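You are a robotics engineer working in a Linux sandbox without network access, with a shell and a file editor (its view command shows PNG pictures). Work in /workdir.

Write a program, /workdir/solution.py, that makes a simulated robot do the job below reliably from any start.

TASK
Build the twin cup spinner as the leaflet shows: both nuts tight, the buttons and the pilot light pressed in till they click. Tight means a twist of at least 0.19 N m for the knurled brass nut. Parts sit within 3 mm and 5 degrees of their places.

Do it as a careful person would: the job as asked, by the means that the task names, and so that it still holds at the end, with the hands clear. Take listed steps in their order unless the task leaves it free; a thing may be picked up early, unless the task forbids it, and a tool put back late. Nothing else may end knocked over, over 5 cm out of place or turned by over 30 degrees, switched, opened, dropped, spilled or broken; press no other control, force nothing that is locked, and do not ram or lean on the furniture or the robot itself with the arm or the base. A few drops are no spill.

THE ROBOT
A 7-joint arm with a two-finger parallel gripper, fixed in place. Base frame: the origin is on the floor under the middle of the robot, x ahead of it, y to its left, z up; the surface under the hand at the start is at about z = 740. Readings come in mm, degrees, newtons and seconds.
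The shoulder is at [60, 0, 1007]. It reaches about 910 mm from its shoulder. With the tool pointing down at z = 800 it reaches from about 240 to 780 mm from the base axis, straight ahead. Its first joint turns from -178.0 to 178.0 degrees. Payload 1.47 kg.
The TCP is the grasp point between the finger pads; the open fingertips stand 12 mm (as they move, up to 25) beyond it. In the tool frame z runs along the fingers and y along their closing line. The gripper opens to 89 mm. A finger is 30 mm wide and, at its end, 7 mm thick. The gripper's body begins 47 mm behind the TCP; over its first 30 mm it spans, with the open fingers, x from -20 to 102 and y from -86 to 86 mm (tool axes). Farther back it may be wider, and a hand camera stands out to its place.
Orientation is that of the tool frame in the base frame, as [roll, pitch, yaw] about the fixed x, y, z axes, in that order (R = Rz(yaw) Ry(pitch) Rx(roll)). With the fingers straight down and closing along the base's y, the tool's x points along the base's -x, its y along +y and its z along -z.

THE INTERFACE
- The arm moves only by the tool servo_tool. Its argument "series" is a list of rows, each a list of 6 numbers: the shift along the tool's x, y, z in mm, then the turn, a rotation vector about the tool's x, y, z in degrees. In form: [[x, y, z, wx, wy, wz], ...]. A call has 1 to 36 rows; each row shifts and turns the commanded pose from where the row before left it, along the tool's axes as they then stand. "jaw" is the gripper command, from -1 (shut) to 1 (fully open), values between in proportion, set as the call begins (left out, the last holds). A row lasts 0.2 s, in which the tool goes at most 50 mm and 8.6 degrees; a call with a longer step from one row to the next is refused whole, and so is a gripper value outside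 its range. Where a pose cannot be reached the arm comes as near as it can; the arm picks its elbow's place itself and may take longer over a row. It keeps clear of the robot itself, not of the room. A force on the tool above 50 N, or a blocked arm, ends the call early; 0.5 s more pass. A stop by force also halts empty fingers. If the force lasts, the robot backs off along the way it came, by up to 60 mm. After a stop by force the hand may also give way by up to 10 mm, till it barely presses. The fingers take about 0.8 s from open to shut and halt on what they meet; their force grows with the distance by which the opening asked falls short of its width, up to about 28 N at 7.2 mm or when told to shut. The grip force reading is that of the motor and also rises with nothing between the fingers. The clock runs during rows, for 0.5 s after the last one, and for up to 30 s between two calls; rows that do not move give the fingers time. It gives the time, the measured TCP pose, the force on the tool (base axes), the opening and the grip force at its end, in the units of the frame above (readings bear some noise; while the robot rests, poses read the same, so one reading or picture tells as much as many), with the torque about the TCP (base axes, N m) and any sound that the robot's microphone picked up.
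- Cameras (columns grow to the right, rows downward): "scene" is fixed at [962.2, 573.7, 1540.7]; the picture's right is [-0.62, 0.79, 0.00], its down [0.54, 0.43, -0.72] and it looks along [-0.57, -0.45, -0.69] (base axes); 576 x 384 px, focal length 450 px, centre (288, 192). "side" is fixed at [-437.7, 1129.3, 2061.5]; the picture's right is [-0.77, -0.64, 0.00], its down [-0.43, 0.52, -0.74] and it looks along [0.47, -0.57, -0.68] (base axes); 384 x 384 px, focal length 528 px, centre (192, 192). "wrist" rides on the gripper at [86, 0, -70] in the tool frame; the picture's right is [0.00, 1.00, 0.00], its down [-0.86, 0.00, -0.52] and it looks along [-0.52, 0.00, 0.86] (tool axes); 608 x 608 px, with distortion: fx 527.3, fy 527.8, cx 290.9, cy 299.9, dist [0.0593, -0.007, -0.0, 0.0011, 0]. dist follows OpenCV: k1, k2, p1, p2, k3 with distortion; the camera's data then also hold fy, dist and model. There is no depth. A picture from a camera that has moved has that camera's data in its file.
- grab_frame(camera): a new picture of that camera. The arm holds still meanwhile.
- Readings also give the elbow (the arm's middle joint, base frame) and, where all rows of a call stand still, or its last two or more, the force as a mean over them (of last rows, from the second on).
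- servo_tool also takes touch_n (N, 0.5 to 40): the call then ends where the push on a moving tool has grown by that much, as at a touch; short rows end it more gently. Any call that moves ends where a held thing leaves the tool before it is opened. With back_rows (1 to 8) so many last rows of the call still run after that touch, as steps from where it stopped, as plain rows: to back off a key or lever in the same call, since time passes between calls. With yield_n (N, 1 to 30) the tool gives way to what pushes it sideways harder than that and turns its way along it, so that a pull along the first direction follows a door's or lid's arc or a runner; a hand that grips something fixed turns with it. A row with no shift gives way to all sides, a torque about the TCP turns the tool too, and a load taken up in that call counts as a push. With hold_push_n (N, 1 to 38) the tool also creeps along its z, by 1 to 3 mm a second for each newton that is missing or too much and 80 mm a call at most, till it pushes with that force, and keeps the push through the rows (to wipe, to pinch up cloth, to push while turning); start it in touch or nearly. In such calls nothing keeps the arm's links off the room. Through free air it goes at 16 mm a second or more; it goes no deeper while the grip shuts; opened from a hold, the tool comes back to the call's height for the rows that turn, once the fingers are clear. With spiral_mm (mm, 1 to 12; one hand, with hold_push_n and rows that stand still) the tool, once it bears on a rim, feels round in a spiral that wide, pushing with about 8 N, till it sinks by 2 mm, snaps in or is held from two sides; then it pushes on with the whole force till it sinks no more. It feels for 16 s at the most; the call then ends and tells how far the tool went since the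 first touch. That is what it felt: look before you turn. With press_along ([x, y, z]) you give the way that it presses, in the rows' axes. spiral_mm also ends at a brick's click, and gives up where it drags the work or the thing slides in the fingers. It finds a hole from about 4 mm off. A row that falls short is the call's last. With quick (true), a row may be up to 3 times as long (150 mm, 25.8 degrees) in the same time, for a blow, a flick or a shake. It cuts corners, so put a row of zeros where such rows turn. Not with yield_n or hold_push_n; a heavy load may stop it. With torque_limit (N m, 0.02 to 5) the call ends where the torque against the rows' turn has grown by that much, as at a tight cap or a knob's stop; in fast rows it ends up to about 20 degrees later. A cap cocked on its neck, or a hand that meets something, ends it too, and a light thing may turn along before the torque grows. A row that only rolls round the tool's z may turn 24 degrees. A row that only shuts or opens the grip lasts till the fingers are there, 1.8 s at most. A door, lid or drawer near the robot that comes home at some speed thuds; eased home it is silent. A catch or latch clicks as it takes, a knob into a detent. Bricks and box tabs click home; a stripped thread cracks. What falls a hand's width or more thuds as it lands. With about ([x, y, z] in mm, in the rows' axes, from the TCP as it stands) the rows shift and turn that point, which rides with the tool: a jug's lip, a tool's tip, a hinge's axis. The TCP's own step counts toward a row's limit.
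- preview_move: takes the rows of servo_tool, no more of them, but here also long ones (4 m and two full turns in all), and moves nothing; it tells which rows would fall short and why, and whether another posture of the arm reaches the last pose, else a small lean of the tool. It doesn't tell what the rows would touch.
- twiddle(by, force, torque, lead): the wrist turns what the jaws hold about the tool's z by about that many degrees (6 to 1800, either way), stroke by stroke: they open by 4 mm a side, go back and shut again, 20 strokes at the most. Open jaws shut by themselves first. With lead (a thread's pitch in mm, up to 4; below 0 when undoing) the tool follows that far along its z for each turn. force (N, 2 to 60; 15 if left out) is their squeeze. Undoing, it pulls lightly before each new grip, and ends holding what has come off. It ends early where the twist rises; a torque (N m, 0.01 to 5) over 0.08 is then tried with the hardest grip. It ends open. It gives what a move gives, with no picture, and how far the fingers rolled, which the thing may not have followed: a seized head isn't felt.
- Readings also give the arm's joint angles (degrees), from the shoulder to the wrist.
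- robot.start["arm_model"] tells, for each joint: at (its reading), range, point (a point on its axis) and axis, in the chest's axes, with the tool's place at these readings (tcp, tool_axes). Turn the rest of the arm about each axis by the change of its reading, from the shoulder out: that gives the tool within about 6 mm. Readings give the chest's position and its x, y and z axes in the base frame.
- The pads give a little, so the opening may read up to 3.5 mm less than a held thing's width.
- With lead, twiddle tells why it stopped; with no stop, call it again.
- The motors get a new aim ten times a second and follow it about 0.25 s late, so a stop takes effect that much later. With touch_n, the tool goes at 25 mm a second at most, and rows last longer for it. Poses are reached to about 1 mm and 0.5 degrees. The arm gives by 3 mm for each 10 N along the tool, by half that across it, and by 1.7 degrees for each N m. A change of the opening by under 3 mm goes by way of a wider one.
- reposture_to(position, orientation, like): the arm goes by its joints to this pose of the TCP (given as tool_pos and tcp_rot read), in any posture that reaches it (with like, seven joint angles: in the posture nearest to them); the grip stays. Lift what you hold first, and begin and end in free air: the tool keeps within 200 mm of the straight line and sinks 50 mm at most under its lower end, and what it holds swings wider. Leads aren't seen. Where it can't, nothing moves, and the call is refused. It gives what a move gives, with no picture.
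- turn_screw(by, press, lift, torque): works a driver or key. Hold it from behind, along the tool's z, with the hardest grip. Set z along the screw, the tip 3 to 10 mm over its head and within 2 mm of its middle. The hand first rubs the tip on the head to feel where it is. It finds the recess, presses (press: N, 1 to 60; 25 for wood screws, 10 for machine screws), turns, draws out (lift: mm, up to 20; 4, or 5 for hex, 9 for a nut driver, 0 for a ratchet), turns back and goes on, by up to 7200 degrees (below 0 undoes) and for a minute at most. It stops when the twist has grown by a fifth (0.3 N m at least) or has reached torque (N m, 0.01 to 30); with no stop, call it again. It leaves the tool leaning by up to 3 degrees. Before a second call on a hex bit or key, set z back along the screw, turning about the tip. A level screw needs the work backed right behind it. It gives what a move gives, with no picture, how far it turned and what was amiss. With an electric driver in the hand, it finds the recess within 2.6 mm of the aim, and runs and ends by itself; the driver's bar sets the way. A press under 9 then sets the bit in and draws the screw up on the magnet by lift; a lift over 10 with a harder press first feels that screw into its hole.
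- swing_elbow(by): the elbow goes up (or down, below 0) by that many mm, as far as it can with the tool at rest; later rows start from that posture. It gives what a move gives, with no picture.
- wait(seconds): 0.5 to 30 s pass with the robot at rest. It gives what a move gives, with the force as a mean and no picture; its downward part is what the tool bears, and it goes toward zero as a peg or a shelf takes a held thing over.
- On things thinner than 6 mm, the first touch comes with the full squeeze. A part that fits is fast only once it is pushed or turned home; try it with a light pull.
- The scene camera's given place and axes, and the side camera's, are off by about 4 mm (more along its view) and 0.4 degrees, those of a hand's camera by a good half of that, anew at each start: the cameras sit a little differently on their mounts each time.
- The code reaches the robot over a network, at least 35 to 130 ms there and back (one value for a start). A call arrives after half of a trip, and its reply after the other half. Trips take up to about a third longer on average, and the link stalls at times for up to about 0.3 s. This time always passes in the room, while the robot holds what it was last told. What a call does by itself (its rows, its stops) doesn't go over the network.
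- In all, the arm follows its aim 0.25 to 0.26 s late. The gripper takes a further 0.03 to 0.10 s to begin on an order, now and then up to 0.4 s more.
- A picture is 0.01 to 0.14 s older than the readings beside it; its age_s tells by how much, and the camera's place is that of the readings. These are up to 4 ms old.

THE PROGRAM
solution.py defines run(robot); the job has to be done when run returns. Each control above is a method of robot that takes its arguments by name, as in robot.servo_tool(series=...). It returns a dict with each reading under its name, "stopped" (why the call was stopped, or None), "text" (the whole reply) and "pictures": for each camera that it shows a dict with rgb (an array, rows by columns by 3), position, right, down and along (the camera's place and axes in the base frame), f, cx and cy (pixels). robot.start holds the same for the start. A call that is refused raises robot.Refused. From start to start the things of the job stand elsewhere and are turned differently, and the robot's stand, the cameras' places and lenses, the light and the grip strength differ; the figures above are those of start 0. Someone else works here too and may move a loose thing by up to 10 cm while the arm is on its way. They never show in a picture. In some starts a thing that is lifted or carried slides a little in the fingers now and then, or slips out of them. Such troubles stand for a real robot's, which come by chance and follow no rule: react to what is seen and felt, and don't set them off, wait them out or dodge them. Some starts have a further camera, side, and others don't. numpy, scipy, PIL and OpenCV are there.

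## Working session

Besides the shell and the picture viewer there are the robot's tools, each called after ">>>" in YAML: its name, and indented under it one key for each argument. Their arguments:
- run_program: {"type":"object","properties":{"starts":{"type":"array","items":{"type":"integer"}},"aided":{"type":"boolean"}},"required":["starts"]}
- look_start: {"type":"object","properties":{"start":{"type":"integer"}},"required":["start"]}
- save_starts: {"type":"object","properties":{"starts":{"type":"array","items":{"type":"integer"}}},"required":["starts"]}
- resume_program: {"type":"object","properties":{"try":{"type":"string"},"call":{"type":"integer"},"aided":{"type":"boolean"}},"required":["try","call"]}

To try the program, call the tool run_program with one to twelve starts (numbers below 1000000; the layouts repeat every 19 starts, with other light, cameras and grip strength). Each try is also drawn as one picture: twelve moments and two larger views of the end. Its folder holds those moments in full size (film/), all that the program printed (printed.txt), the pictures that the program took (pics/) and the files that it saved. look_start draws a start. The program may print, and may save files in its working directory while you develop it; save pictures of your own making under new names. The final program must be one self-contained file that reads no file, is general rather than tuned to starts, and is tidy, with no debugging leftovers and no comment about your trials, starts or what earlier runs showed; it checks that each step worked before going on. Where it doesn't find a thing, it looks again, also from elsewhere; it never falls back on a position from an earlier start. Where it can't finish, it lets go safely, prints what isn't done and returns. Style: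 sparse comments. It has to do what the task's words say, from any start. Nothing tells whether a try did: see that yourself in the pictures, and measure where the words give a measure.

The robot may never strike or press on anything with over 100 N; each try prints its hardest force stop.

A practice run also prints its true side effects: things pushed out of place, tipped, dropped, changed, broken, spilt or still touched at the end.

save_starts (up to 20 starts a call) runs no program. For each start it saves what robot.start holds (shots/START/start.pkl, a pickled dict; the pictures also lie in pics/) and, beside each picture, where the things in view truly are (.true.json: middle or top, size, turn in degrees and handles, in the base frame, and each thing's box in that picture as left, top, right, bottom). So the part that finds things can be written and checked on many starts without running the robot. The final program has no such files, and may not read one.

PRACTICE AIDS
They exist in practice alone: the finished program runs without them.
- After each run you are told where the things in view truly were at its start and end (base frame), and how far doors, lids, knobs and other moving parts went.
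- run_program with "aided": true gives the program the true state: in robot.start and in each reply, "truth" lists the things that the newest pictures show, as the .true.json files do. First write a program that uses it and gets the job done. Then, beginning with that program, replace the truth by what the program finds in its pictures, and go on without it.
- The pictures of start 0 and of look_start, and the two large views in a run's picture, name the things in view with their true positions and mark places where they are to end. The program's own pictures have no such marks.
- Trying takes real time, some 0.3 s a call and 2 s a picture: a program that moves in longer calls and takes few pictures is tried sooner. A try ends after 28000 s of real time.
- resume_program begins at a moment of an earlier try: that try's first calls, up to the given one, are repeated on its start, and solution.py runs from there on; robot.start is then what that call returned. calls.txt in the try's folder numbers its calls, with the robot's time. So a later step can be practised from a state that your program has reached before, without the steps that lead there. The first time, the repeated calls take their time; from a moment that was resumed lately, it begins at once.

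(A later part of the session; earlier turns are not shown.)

View /workdir/pics/scenes_0.png

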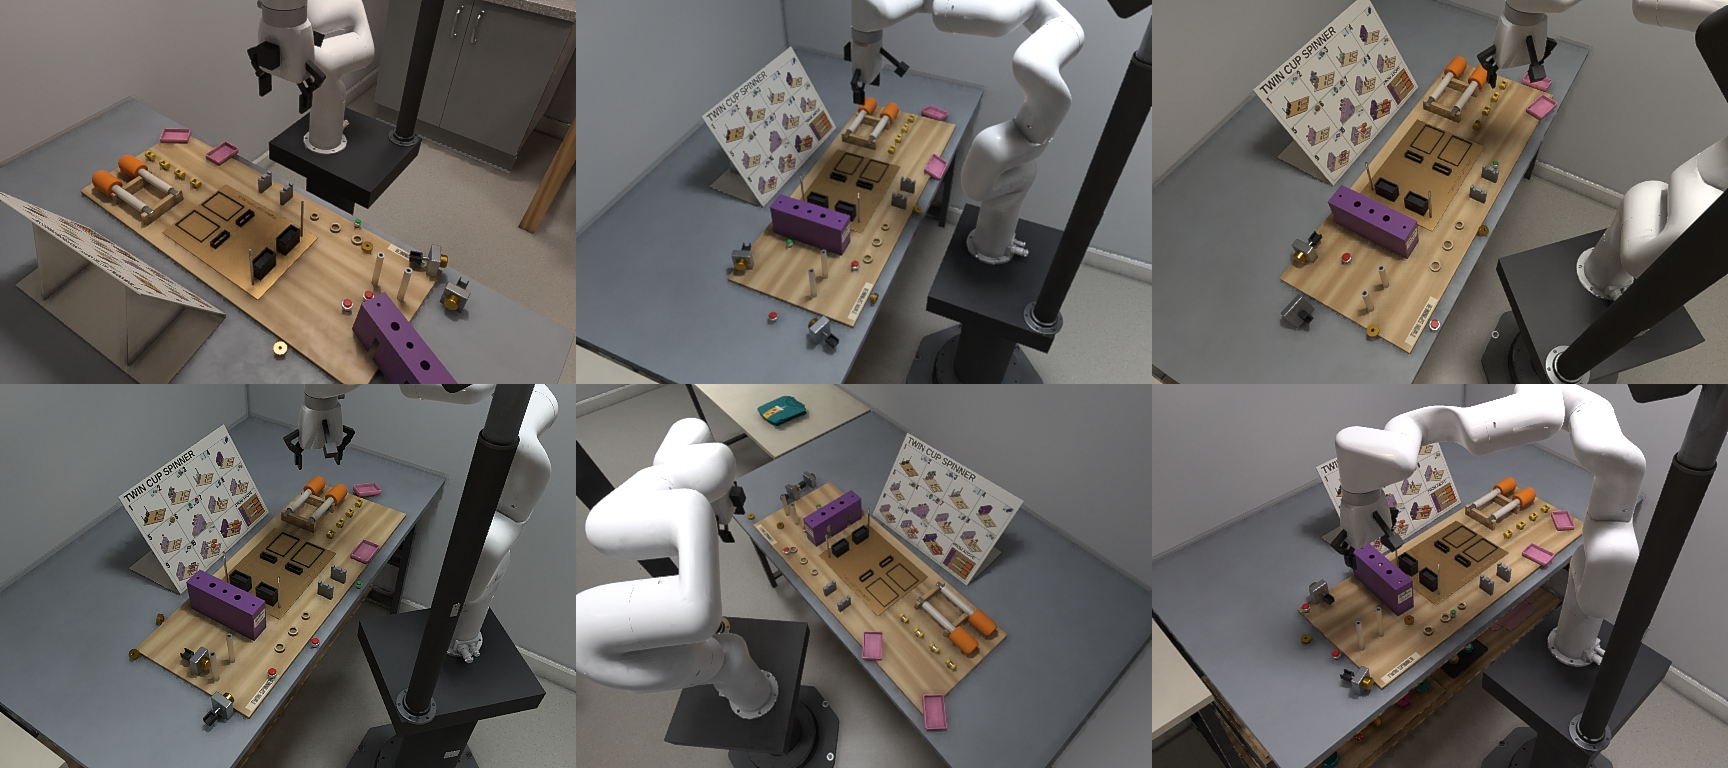

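View /workdir/pics/wrists_0.png

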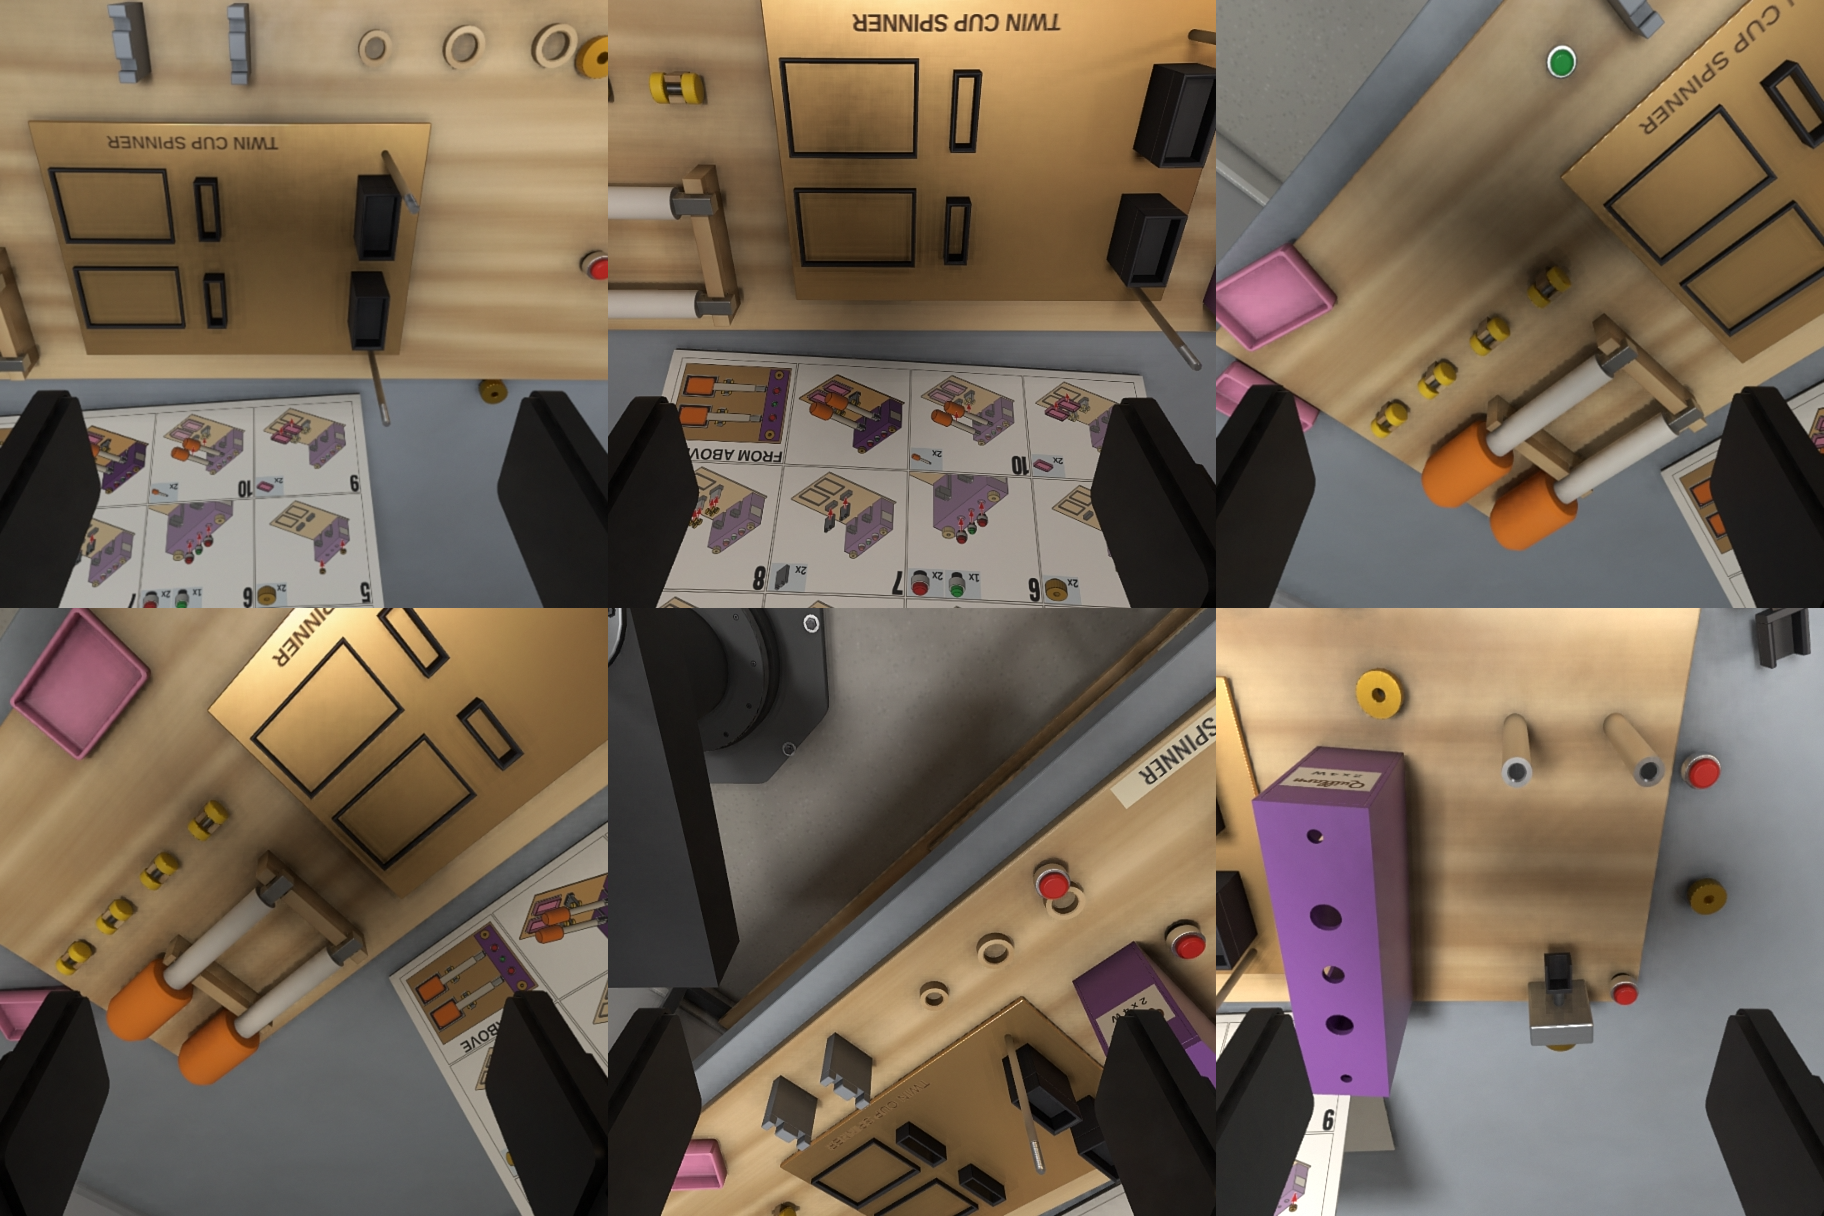

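View /workdir/pics/scenes_6.png

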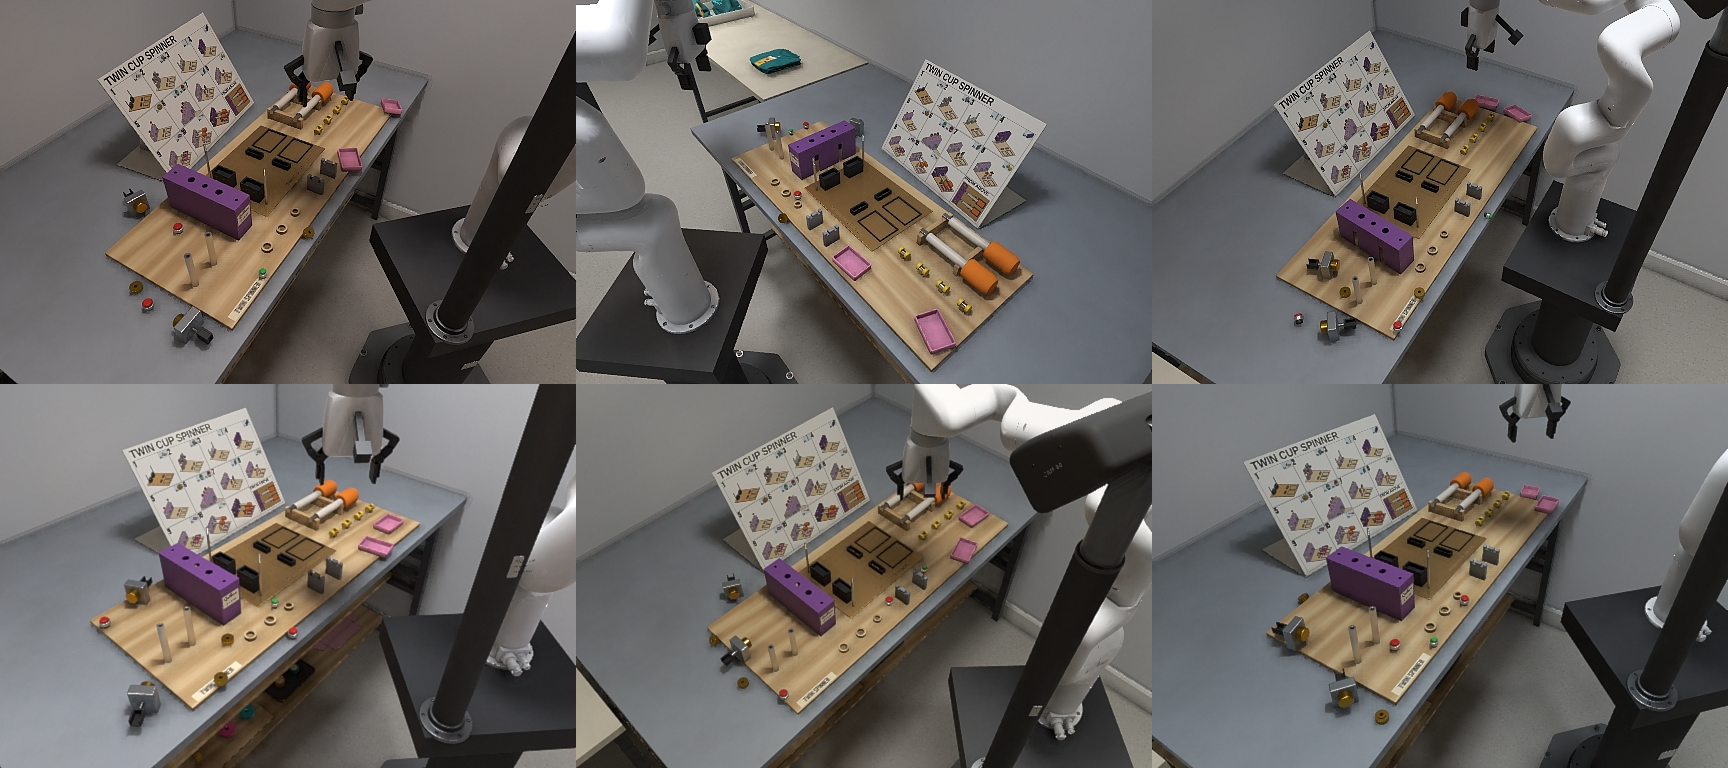

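View /workdir/pics/scenes_12.png

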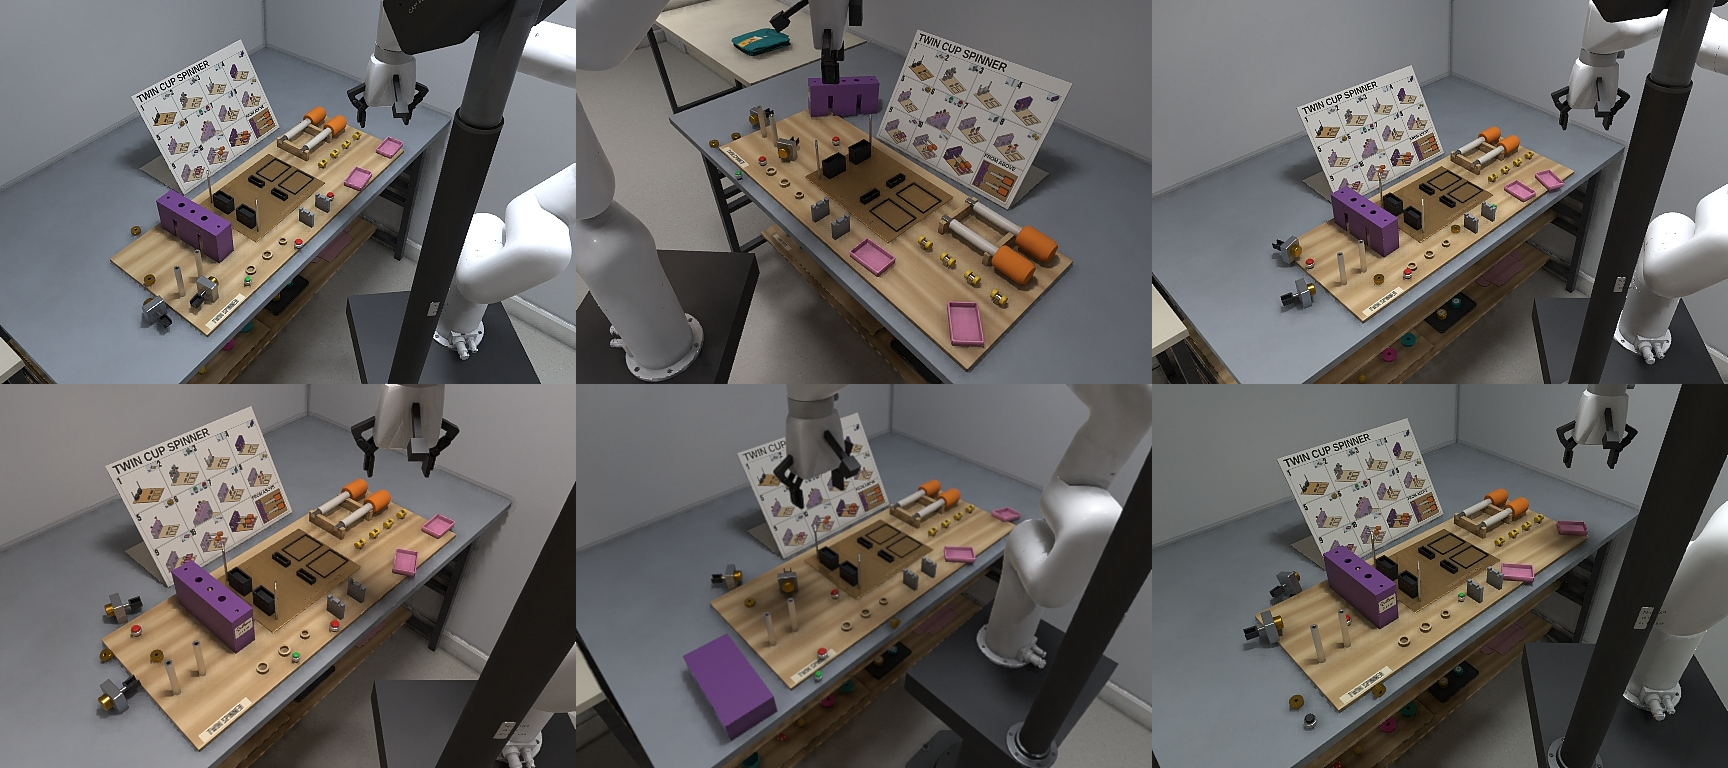

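```bash
cd /workdir; cat > layout.py <<'E'
import json,pickle,numpy as np
for s in range(19):
    d=pickle.load(open(f'shots/{s}/start.pkl','rb'))
    t=json.load(open(f'shots/{s}/pics/000_scene.true.json'))['things']
    posts=[x for x in t if x['name']=='roller post']
    a=np.radians(posts[0]['yaw']+90); R=np.array([[np.cos(a),-np.sin(a)],[np.sin(a),np.cos(a)]])
    o=np.array(posts[0]['centre'][:2])-R@np.array([330,70])+R@np.array([500,50])
    out=f"{s:2d} o={o.round()} a={np.degrees(a):.0f} n={len(t)} "
    for x in sorted(t,key=lambda x:x['name']):
        if x['name'] in('roller','roller post','spacer tube','orange foam arm'): continue
        p=R.T@(np.array(x['centre'][:2])-o)
        out+=f" {x['name'].split()[-1]}({p[0]:.0f},{p[1]:.0f},{x['centre'][2]:.0f} y{(x['yaw']-np.degrees(a)+180)%360-180:.0f} t{x['tilt']} r{np.hypot(*x['centre'][:2]):.0f})"
    print(out)
E
python3 layout.py
```

```text
 0 o=[500.  50.] a=0 n=16  pan(-199,-232,760 y-1 t0 r352) pan(-174,-396,760 y-54 t0 r475) motor(-162,468,766 y-179 t0 r619) motor(-195,385,778 y-66 t0 r531) nut(147,256,747 y119 t0 r716) hood(47,448,798 y-21 t5 r740)
 1 o=[500. -50.] a=0 n=16  pan(-214,-177,759 y-89 t25 r365) pan(-124,-452,755 y-19 t10 r627) motor(114,361,778 y-70 t0 r688) motor(-163,471,766 y162 t0 r539) nut(-224,331,753 y86 t90 r394) hood(0,218,801 y-90 t0 r527)
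 2 o=[459. 318.] a=45 n=16  pan(-198,-347,760 y-105 t0 r569) pan(-146,-447,754 y-179 t13 r680) motor(106,334,778 y-90 t0 r696) motor(29,461,771 y173 t90 r683) nut(-122,419,759 y44 t0 r534) hood(-0,218,801 y-90 t0 r562)
 3 o=[389. 389.] a=45 n=16  pan(-183,-184,760 y-90 t0 r411) pan(-49,-466,754 y51 t7 r684) motor(-150,447,766 y85 t0 r600) motor(-29,376,778 y2 t0 r642) nut(120,430,750 y-20 t32 r796) hood(-0,218,801 y-90 t0 r592)
 4 o=[353. 424.] a=45 n=16  pan(-188,-198,760 y47 t0 r391) pan(-185,-429,758 y-129 t12 r526) motor(58,465,763 y-174 t90 r797) motor(-34,443,772 y-174 t19 r713) nut(-195,461,747 y-103 t0 r622) hood(-0,218,801 y-90 t0 r611)
 5 o=[500.   0.] a=0 n=16  pan(-182,-189,760 y6 t0 r370) pan(-137,-369,760 y141 t0 r518) motor(104,354,778 y-176 t0 r700) motor(-161,450,766 y21 t0 r563) nut(31,460,747 y140 t0 r703) hood(24,218,801 y-94 t0 r568)
 6 o=[424. 424.] a=45 n=16  pan(-195,-126,760 y-56 t0 r424) pan(-197,-428,758 y-62 t13 r588) motor(175,282,766 y-17 t0 r825) motor(-155,459,763 y179 t90 r639) nut(-219,144,750 y71 t32 r407) hood(-0,218,801 y-90 t0 r638)
 7 o=[424. 353.] a=45 n=16  pan(-175,-135,760 y-86 t0 r418) pan(-152,-372,760 y-111 t0 r580) motor(-45,475,766 y148 t0 r659) motor(173,288,766 y-165 t0 r761) nut(53,306,759 y152 t0 r655) hood(0,219,801 y-90 t0 r575)
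 8 o=[500. 100.] a=0 n=16  pan(-128,-446,755 y156 t11 r508) pan(-13,-450,754 y-168 t11 r600) motor(33,352,778 y23 t0 r699) motor(-91,459,766 y-141 t0 r693) nut(-50,380,759 y79 t0 r658) hood(-37,231,801 y83 t0 r569)
 9 o=[389. 460.] a=45 n=16  pan(-186,-216,760 y-171 t0 r447) pan(-151,-340,760 y-90 t0 r535) motor(-149,477,766 y127 t0 r694) motor(106,303,778 y-64 t0 r790) nut(-207,348,759 y-39 t0 r560) hood(-0,218,801 y-90 t0 r657)
10 o=[495. 424.] a=45 n=16  pan(-183,-230,760 y107 t0 r544) pan(-120,-365,760 y86 t0 r674) motor(179,299,766 y-30 t0 r865) motor(-1,422,778 y91 t0 r748) nut(-61,456,747 y-74 t0 r715) hood(-0,218,801 y-90 t0 r671)
11 o=[424. 495.] a=45 n=16  pan(-115,-455,755 y-77 t9 r671) pan(-193,-395,760 y-86 t0 r572) motor(61,407,778 y12 t0 r845) motor(-116,451,766 y-39 t0 r732) nut(142,296,749 y-64 t29 r864) hood(-0,218,801 y-90 t0 r703)
12 o=[530. 389.] a=45 n=16  pan(-180,-208,760 y-81 t0 r562) pan(-174,-391,760 y93 t0 r684) motor(-142,358,778 y97 t0 r570) motor(-96,455,766 y174 t0 r658) nut(157,317,747 y126 t0 r836) hood(10,239,801 y92 t0 r674)
13 o=[424. 424.] a=45 n=16  pan(-168,-146,760 y94 t0 r456) pan(-151,-365,760 y-135 t0 r579) motor(-50,454,766 y10 t0 r713) motor(-87,258,778 y28 t0 r574) nut(-209,448,747 y-110 t0 r594) hood(163,340,798 y-119 t5 r835)
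14 o=[530. 460.] a=45 n=16  pan(-161,-204,760 y-6 t0 r596) pan(-188,-312,760 y159 t0 r627) motor(85,422,778 y18 t0 r869) motor(-59,483,766 y74 t0 r774) nut(-145,318,759 y-78 t0 r616) hood(10,232,801 y92 t0 r733)
15 o=[459. 389.] a=45 n=16  pan(-184,-223,760 y119 t0 r497) pan(-162,-404,760 y91 t0 r631) motor(162,341,766 y-108 t0 r816) motor(-25,459,766 y-86 t0 r706) nut(84,431,749 y26 t29 r783) hood(-0,218,801 y-90 t0 r623)
16 o=[500.   0.] a=0 n=16  pan(-181,-168,760 y44 t0 r361) pan(-155,-442,756 y81 t11 r561) motor(39,245,778 y-34 t0 r592) motor(164,349,766 y53 t0 r750) nut(-231,140,752 y-93 t90 r303) hood(-126,506,766 y86 t90 r629)
17 o=[424. 424.] a=45 n=16  pan(-182,-124,760 y-140 t0 r436) pan(-158,-408,760 y43 t0 r601) motor(152,328,772 y107 t18 r820) motor(44,431,778 y75 t0 r775) nut(-224,342,753 y-94 t90 r508) hood(-0,218,801 y-90 t0 r638)
18 o=[500. -50.] a=0 n=16  pan(-197,-190,760 y-89 t0 r387) pan(-192,-429,758 y-6 t18 r569) motor(-101,483,766 y126 t0 r589) motor(75,352,778 y-83 t0 r649) nut(-226,155,747 y-144 t0 r293) hood(0,218,801 y-90 t0 r527)
```

```bash
cd /workdir; mkdir -p dev; cat > dev/base.py <<'E'
import numpy as np, pickle
from scipy.spatial.transform import Rotation as Rot
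CAM_P=np.array([86.4,0.6,-70.1]); CAM_A=np.array([-0.5171,0,0.8559])
def rz(a): return Rot.from_euler('z',a,degrees=True).as_matrix()
def ry(a): return Rot.from_euler('y',a,degrees=True).as_matrix()
def rx(a): return Rot.from_euler('x',a,degrees=True).as_matrix()
DOWN=np.diag([-1.,1,-1])
class Arm:
    def __init__(s,robot):
        s.r=robot; s.last=robot.start; s.n=0
    @property
    def p(s): return np.array(s.last['tool_pos'],float)
    @property
    def R(s): return Rot.from_euler('xyz',s.last['tcp_rot'],degrees=True).as_matrix()
    def rows(s,p,R,step=45,turn=8):
        p0,R0=s.p,s.R
        w=Rot.from_matrix(R0.T@R).as_rotvec()
        n=int(max(1,np.ceil(np.linalg.norm(p-p0)/step),np.ceil(np.degrees(np.linalg.norm(w))/turn)))
        out=[]
        for i in range(n):
            Ri=R0@Rot.from_rotvec(w*i/n).as_matrix()
            out.append(list(Ri.T@(p-p0)/n)+list(np.degrees(w)/n))
        return out
    def go(s,p,R=None,step=45,turn=8,**kw):
        R=s.R if R is None else R
        rows=s.rows(np.array(p,float),R,step,turn)
        for i in range(0,len(rows),36):
            s.last=s.r.servo_tool(series=rows[i:i+36],**kw)
            if s.last['stopped']: print('STOP',s.last['stopped']); break
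        return s.last
    def look(s,target,dist,az,tilt,name=None):
        R=rz(az)@ry(-(tilt-31.14))@DOWN
        p=np.array(target,float)-dist*R@CAM_A-R@CAM_P
        s.go(p,R)
        print('look',name,p.round(),s.p,s.last['joint angles'])
        return s.snap(name)
    def snap(s,name=None,cam='wrist'):
        g=s.r.grab_frame(camera=cam)
        s.n+=1
        pic=g['pictures'][cam]
        pickle.dump(dict(pic=pic,p=s.p,R=s.R),open(f'{name or s.n}.pkl','wb'))
        return g
E
cat dev/base.py > solution.py; cat >> solution.py <<'E'
def run(robot):
    a=Arm(robot)
    r=a.go([400,50,1100],DOWN)
    print(r['text'], r.keys(), list(r['pictures']))
    g=a.look([760,20,850],480,0,50,'leaf')
    print(g['text'],g.keys())
    for i,y in enumerate([130,20,-90]):
        a.look([790,y,890],230,0,50,f'leafU{i}')
    for i,y in enumerate([-90,20,130]):
        a.look([730,y,810],250,0,40,f'leafL{i}')
    print(robot.preview_move(series=[[0,0,-100,0,0,0],[-500,0,0,0,0,0]]))
    print([k for k in dir(robot) if not k.startswith('_')])
E
```

```text
(no output)
```

>>> run_program:
  starts: [0]
  aided: true

```text
start 0: the program ran to its end; ended at 13 s after 16 calls; force stops 0; side effects: none; picture: runs/002_start0/film.png
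truly, at the start (base frame, mm): motor hood middle [547.0, 498.0, 798.0], turned -21.0 degrees; gear motor middle [338.0, 518.0, 766.0], turned -179.0 degrees; spacer tube middle [410.0, 430.0, 799.0], turned -90.0 degrees; roller post middle [330.0, 70.0, 775.0], turned -90.0 degrees; roller middle [435.0, -145.0, 766.0], turned -154.0 degrees; roller middle [435.0, -205.0, 766.0], turned -154.0 degrees; drip pan middle [301.0, -182.0, 760.0], turned -1.0 degrees; orange foam arm middle [585.0, -235.0, 782.0], turned 90.0 degrees; gear motor middle [305.0, 435.0, 778.0], turned -66.0 degrees; spacer tube middle [410.0, 370.0, 799.0], turned -90.0 degrees; roller post middle [330.0, 0.0, 775.0], turned -90.0 degrees; roller middle [435.0, -265.0, 766.0], turned -154.0 degrees; roller middle [435.0, -325.0, 766.0], turned -154.0 degrees; drip pan middle [326.0, -346.0, 760.0], turned -54.0 degrees; orange foam arm middle [505.0, -235.0, 782.0], turned 90.0 degrees; knurled brass nut middle [647.0, 306.0, 747.0], turned 119.0 degrees
truly, at the end (base frame, mm): motor hood middle [547.0, 498.0, 798.0], turned -21.0 degrees; gear motor middle [338.0, 518.0, 766.0], turned -179.0 degrees; spacer tube middle [410.0, 430.0, 799.0], turned -90.0 degrees; roller post middle [330.0, 70.0, 775.0], turned -90.0 degrees; roller middle [435.0, -205.0, 766.0], turned -154.0 degrees; drip pan middle [301.0, -182.0, 760.0], turned -1.0 degrees; orange foam arm middle [585.0, -235.0, 782.0], turned 90.0 degrees; gear motor middle [305.0, 435.0, 778.0], turned -66.0 degrees; spacer tube middle [410.0, 370.0, 799.0], turned -90.0 degrees; roller post middle [330.0, 0.0, 775.0], turned -90.0 degrees; roller middle [435.0, -325.0, 766.0], turned -154.0 degrees; drip pan middle [326.0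, -346.0, 760.0], turned -54.0 degrees; orange foam arm middle [505.0, -235.0, 782.0], turned 90.0 degrees; knurled brass nut middle [647.0, 306.0, 747.0], turned 119.0 degrees; push button middle [498.0, 357.0, 763.0], turned -164.0 degrees; knurled brass nut middle [342.0, 310.0, 759.0], turned -170.0 degrees
es the last pose from here)', 'would fall short': 'row 2 (row 2: joint 1 at its end (1 is at the shoulder); short by 409.0 mm and 0.0 degrees; no clear posture reaches the last pose from here)', 'truth': [{'name': 'motor hood', 'centre': [547.0, 498.0, 798.0], 'size': [53.0, 200.0, 98.0], 'yaw': -21.0, 'tilt': 5, 'foot_top_z': [740.0, 857.0]}, {'name': 'gear motor', 'centre': [338.0, 518.0, 766.0], 'size': [76.0, 46.0, 52.0], 'yaw': -179.0, 'tilt': 0, 'foot_top_z': [740.0, 792.0]}, {'name': 'spacer tube', 'centre': [410.0, 430.0, 799.0], 'size': [14.0, 13.0, 94.0], 'yaw': -90.0, 'tilt': 0, 'foot_top_z': [752.0, 846.0]}, {'name': 'roller post', 'centre': [330.0, 70.0, 775.0], 'size': [10.0, 42.0, 46.0], 'yaw': -90.0, 'tilt': 0, 'foot_top_z': [752.0, 798.0]}, {'name': 'roller', 'centre': [435.0, -145.0, 766.0], 'size': [18.0, 18.0, 27.0], 'yaw': -154.0, 'tilt': 90, 'foot_top_z': [757.0, 775.0]}, {'name': 'roller', 'centre': [435.0, -205.0, 766.0], 'size': [18.0, 18.0, 27.0], 'yaw': -154.0, 'tilt': 90, 'foot_top_z': [757.0, 775.0]}, {'name': 'drip pan', 'centre': [301.0, -182.0, 760.0], 'size': [80.0, 54.0, 16.0], 'yaw': -1.0, 'tilt': 0, 'foot_top_z': [752.0, 768.0]}, {'name': 'orange foam arm', 'centre': [585.0, -235.0, 782.0], 'size': [47.0, 47.0, 210.0], 'yaw': 90.0, 'tilt': 90, 'foot_top_z': [758.0, 806.0]}, {'name': 'gear motor', 'centre': [305.0, 435.0, 778.0], 'size': [76.0, 46.0, 52.0], 'yaw': -66.0, 'tilt': 0, 'foot_top_z': [752.0, 804.0]}, {'name': 'spacer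 tube', 'centre': [410.0, 370.0, 799.0], 'size': [14.0, 13.0, 94.0], 'yaw': -90.0, 'tilt': 0, 'foot_top_z': [752.0, 846.0]}, {'name': 'roller post', 'centre': [330.0, 0.0, 775.0], 'size': [10.0, 42.0, 46.0], 'yaw': -90.0, 'tilt': 0, 'foot_top_z': [752.0, 798.0]}, {'name': 'roller', 'centre': [435.0, -265.0, 766.0], 'size': [18.0, 18.0, 27.0], 'yaw': -154.0, 'tilt': 90, 'foot_top_z': [757.0, 775.0]}, {'name': 'roller', 'centre': [435.0, -325.0, 766.0], 'size': [18.0, 18.0, 27.0], 'yaw': -154.0, 'tilt': 90, 'foot_top_z': [757.0, 775.0]}, {'name': 'drip pan', 'centre': [326.0, -346.0, 760.0], 'size': [80.0, 54.0, 16.0], 'yaw': -54.0, 'tilt': 0, 'foot_top_z': [752.0, 768.0]}, {'name': 'orange foam arm', 'centre': [505.0, -235.0, 782.0], 'size': [47.0, 47.0, 210.0], 'yaw': 90.0, 'tilt': 90, 'foot_top_z': [758.0, 806.0]}, {'name': 'knurled brass nut', 'centre': [647.0, 306.0, 747.0], 'size': [25.0, 25.0, 14.0], 'yaw': 119.0, 'tilt': 0, 'foot_top_z': [740.0, 754.0]}], 'pictures': {}}
['Refused', 'start']
```

```bash
cd /workdir; ls -R runs | head -70; cut -c1-600 runs/002_start0/printed.txt; cat runs/002_start0/calls.txt | cut -c1-200 | head -5
```

```text
runs:
002_start0

runs/002_start0:
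calls.txt
film
film.png
leaf.pkl
leafL0.pkl
leafL1.pkl
leafL2.pkl
leafU0.pkl
leafU1.pkl
leafU2.pkl
pics
printed.txt
solution.py

runs/002_start0/film:
00_0s.png
01_0s.png
02_6s.png
03_6s.png
04_6s.png
05_6s.png
06_12s.png
07_12s.png
08_12s.png
09_12s.png
10_13s.png
11_13s.png

runs/002_start0/pics:
000_scene.json
000_scene.png
000_side.json
000_side.png
000_wrist.json
000_wrist.png
003_wrist.json
003_wrist.png
005_wrist.json
005_wrist.png
008_wrist.json
008_wrist.png
010_wrist.json
010_wrist.png
012_wrist.json
012_wrist.png
014_wrist.json
014_wrist.png
017_wrist.json
017_wrist.png
time: 1.0
tool_pos: [399.6, 49.0, 1100.3]
tcp_rot: [179.9, 0.0, -179.9]
ft_force: [0.3, 0.4, -1.0]
ft_torque: [-0.03, -0.01, -0.03]
width: 88.7
grasp_force: 0.1
joint angles: [66.5, -37.6, -39.7, 118.5, -22.9, 92.0, -147.8]
elbow: [33.4, -148.5, 1263.7]
joints allow a turn about the tool's z of: [360.0, -80.0]
chest position: [-0.1, 0.2, 1006.8]
chest axes: [[1.0, 0.0, 0.0], [0.0, 1.0, 0.0], [0.0, 0.0, 1.0]] dict_keys(['stopped', 'text', 'time', 'tool_pos', 'tcp_rot', 'ft_force', 'ft_torque', 'width', 'grasp_force', 'joint angles', 'elbow', "joints allow a turn about the tool's z of", 'chest position', 'chest axes', 'truth', 'pictures']) []
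look leaf [ 497.   19. 1120.] [ 496.    21.  1119.7] [66.8, -36.8, -45.1, 118.1, -34.3, 73.5, -150.5]
taken dict_keys(['stopped', 'text', 'taken', 'truth', 'pictures'])
look leafU0 [718. 129. 999.] [ 719.3  129.6 1002.8] [152.8, -37.0, -123.9, 81.5, -41.4, 61.6, -146.2]
look leafU1 [718.  19. 999.] [718.5  20.3 997.2] [138.0, -35.0, -121.2, 87.3, -38.2, 57.2, -156.8]
look leafU2 [718. -91. 999.] [719.2 -92.1 998.9] [128.2, -37.0, -120.7, 84.9, -36.0, 57.6, -168.5]
look leafL0 [665. -91. 946.] [665.1 -90.7 945.7] [125.3, -35.4, -120.8, 92.5, -33.6, 62.1, -168.4]
look leafL1 [665.  19. 946.] [664.6  17.9 945. ] [134.8, -34.0, -120.3, 94.5, -34.6, 61.7, -156.9]
look leafL2 [665. 129. 946.] [666.7 131.  946. ] [149.5, -36.6, -122.3, 89.7, -37.5, 64.3, -145.7]
{'stopped': None, 'text': 'would fall short: row 2 (row 2: joint 1 at its end (1 is at the shoulder); short by 409.0 mm and 0.0 degrees; no clear posture reaches the last pose from here)', 'would fall short': 'row 2 (row 2: joint 1 at its end (1 is at the shoulder); short by 409.0 mm and 0.0 degrees; no clear posture reaches the last pose from here)', 'truth': [{'name': 'motor hood', 'centre': [547.0, 498.0, 798.0], 'size': [53.0, 200.0, 98.0], 'yaw': -21.0, 'tilt': 5, 'foot_top_z': [740.0, 857.0]}, {'name': 'gear motor', 'centre': [338.0, 518.0, 766.0], 'size': [76.0, 46.0, 52.0], 'yaw': -179
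['Refused', 'start']
1 1.0 s servo_tool
2 2.2 s servo_tool
3 2.2 s grab_frame
4 4.3 s servo_tool
5 4.4 s grab_frame
```

View /workdir/runs/002_start0/film.png

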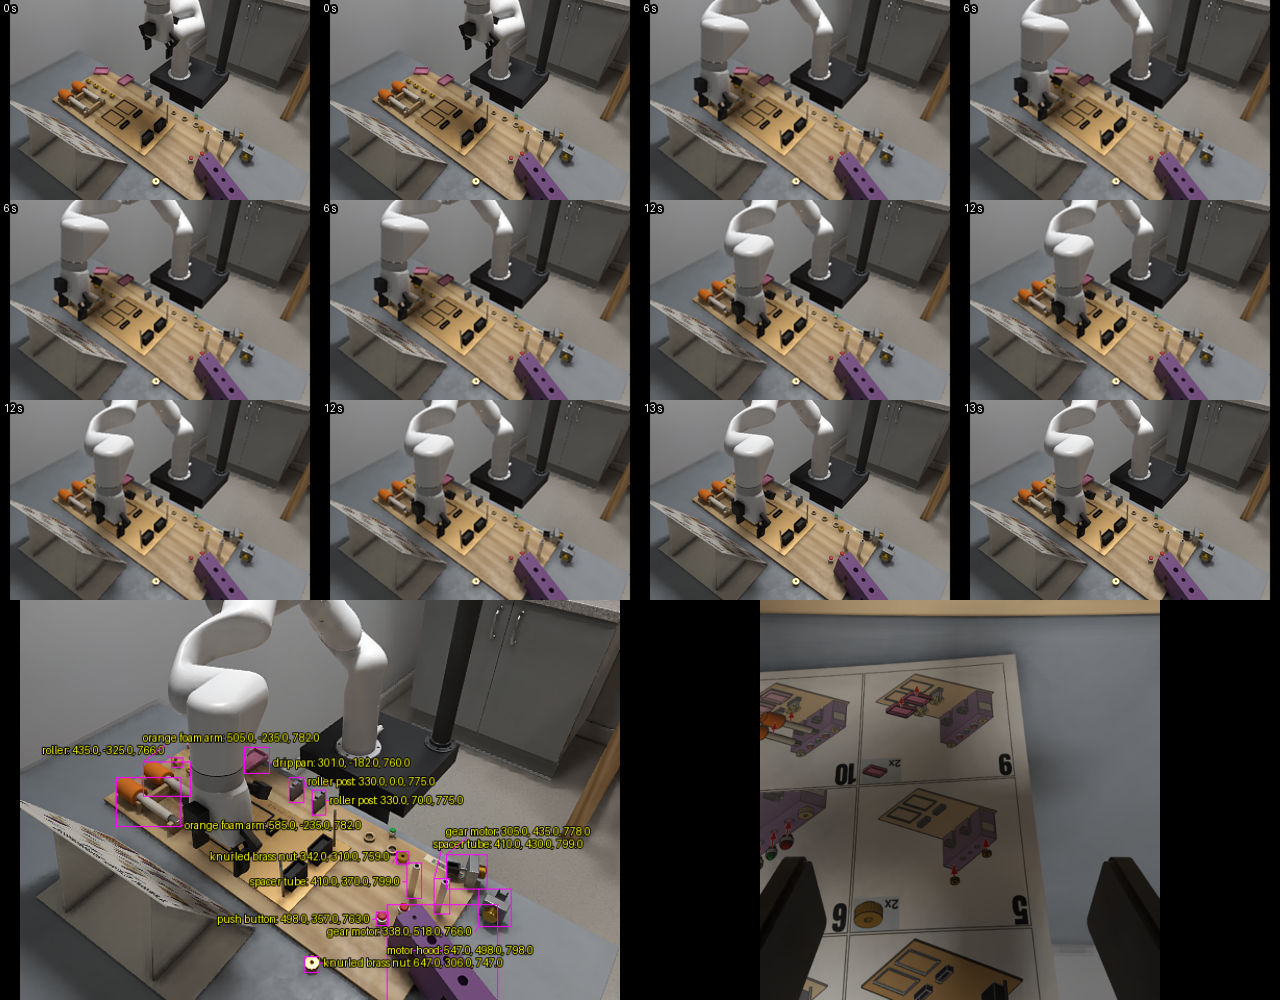

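```bash
cd /workdir; cat > dev/mont.py <<'E'
import sys,pickle,numpy as np,cv2
def load(f):
    if f.endswith('.pkl'): return pickle.load(open(f,'rb'))['pic']['rgb'][:,:,::-1].copy()
    return cv2.imread(f)
def mont(ims,cols,out):
    h,w=ims[0].shape[:2]; rows=-(-len(ims)//cols)
    M=np.zeros((h*rows,w*cols,3),np.uint8)
    for i,im in enumerate(ims): M[i//cols*h:i//cols*h+im.shape[0],i%cols*w:i%cols*w+im.shape[1]]=im
    cv2.imwrite(out,M)
if __name__=='__main__':
    mont([load(f) for f in sys.argv[3:]],int(sys.argv[2]),sys.argv[1])
E
python3 -c "
import sys; sys.path.insert(0,'dev')
from mont import *
ims=[load('runs/002_start0/'+n+'.pkl')[::-1,::-1] for n in ['leaf','leafU0','leafU1','leafU2','leafL1','leafL0']]
ims=[np.clip(i*(240/np.percentile(i,97)),0,255).astype(np.uint8) for i in ims]
mont(ims,3,'pics/leaf.png')"
```

```text
(no output)
```

View /workdir/pics/leaf.png

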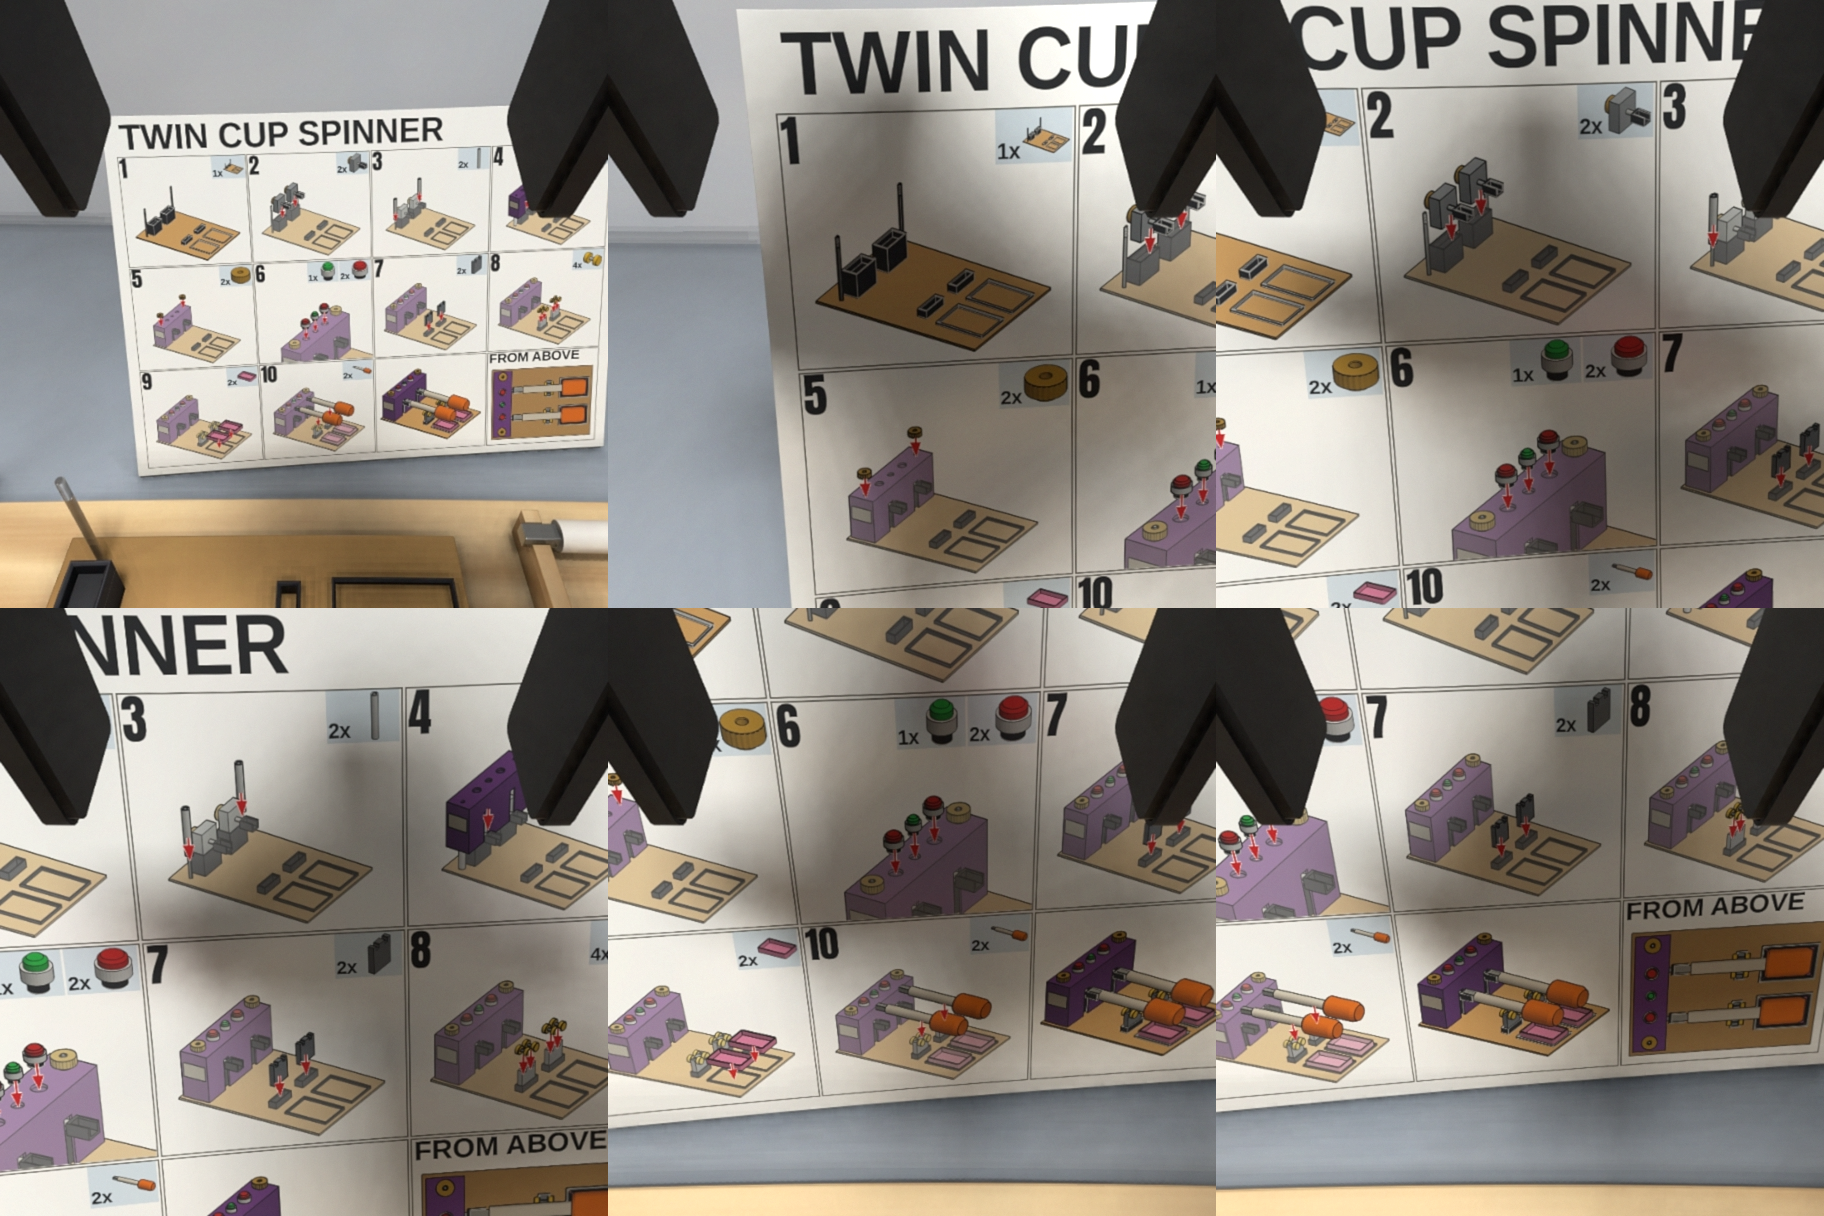

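```bash
cd /workdir; cat dev/base.py > solution.py; cat >> solution.py <<'E'
def run(robot):
    a=Arm(robot)
    seen={}
    def v(name,t,d,az,tilt):
        global cur
        R=rz(az)@ry(-(tilt-31.14))@DOWN
        p=np.array(t,float)-d*R@CAM_A-R@CAM_P
        a.go([*a.p[:2],max(a.p[2],960)])
        if abs(az-cur)>100:
            for k in (1,2): a.go(a.p,rz(cur+(az-cur)*k/3)@DOWN)
        cur=az
        a.go([*p[:2],max(p[2],960)],R)
        a.go(p,R,step=30)
        a.last=robot.wait(seconds=0.5)
        g=a.snap(name)
        for x in g['truth']: seen[(x['name'],tuple(x['centre']))]=x
        print(name,(a.p-p).round(1),a.last['joint angles'])
    global cur
    cur=0
    v('plate0',[500,50,755],400,0,10)
    v('pock0',[460,165,790],220,0,10)
    v('pock1',[500,165,790],250,0,45)
    v('post0',[330,70,780],170,0,20)
    v('rol0',[435,-145,765],150,0,10)
    v('rol1',[435,-145,765],160,0,60)
    v('arm0',[540,-235,782],300,0,10)
    v('arm1',[505,-235,782],260,0,60)
    v('hood0',[547,498,830],270,0,20)
    v('nut0',[647,306,750],150,0,25)
    v('but0',[498,357,765],190,-45,40)
    v('pil0',[300,255,765],160,-90,50)
    v('post1',[330,70,780],160,-90,65)
    v('pock2',[500,165,800],260,-90,60)
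    v('sock0',[500,40,765],200,-90,30)
    v('rol2',[435,-145,765],160,-90,60)
    v('arm2',[545,-150,782],190,-90,55)
    v('pan0',[301,-182,760],170,-90,30)
    v('mot0',[338,518,770],170,-90,10)
    v('mot1',[338,518,770],170,-90,62)
    v('mot2',[338,518,770],190,-160,60)
    v('mot3',[305,435,780],220,-180,20)
    v('tube0',[410,400,820],200,-180,30)
    v('nut1',[342,310,760],150,-180,55)
    v('pil1',[300,255,765],150,-180,60)
    v('plate1',[500,50,755],400,-180,20)
    v('pan1',[301,-182,760],220,-180,50)
    v('arm3',[505,-150,782],160,-180,20)
    v('pock3',[500,165,800],230,-270,60)
    v('plate2',[500,50,755],400,-270,30)
    v('hood1',[547,498,810],330,-300,55)
    v('tube1',[410,400,800],230,-300,60)
    for k in sorted(seen): print(seen[k])
E
```

```text
(no output)
```

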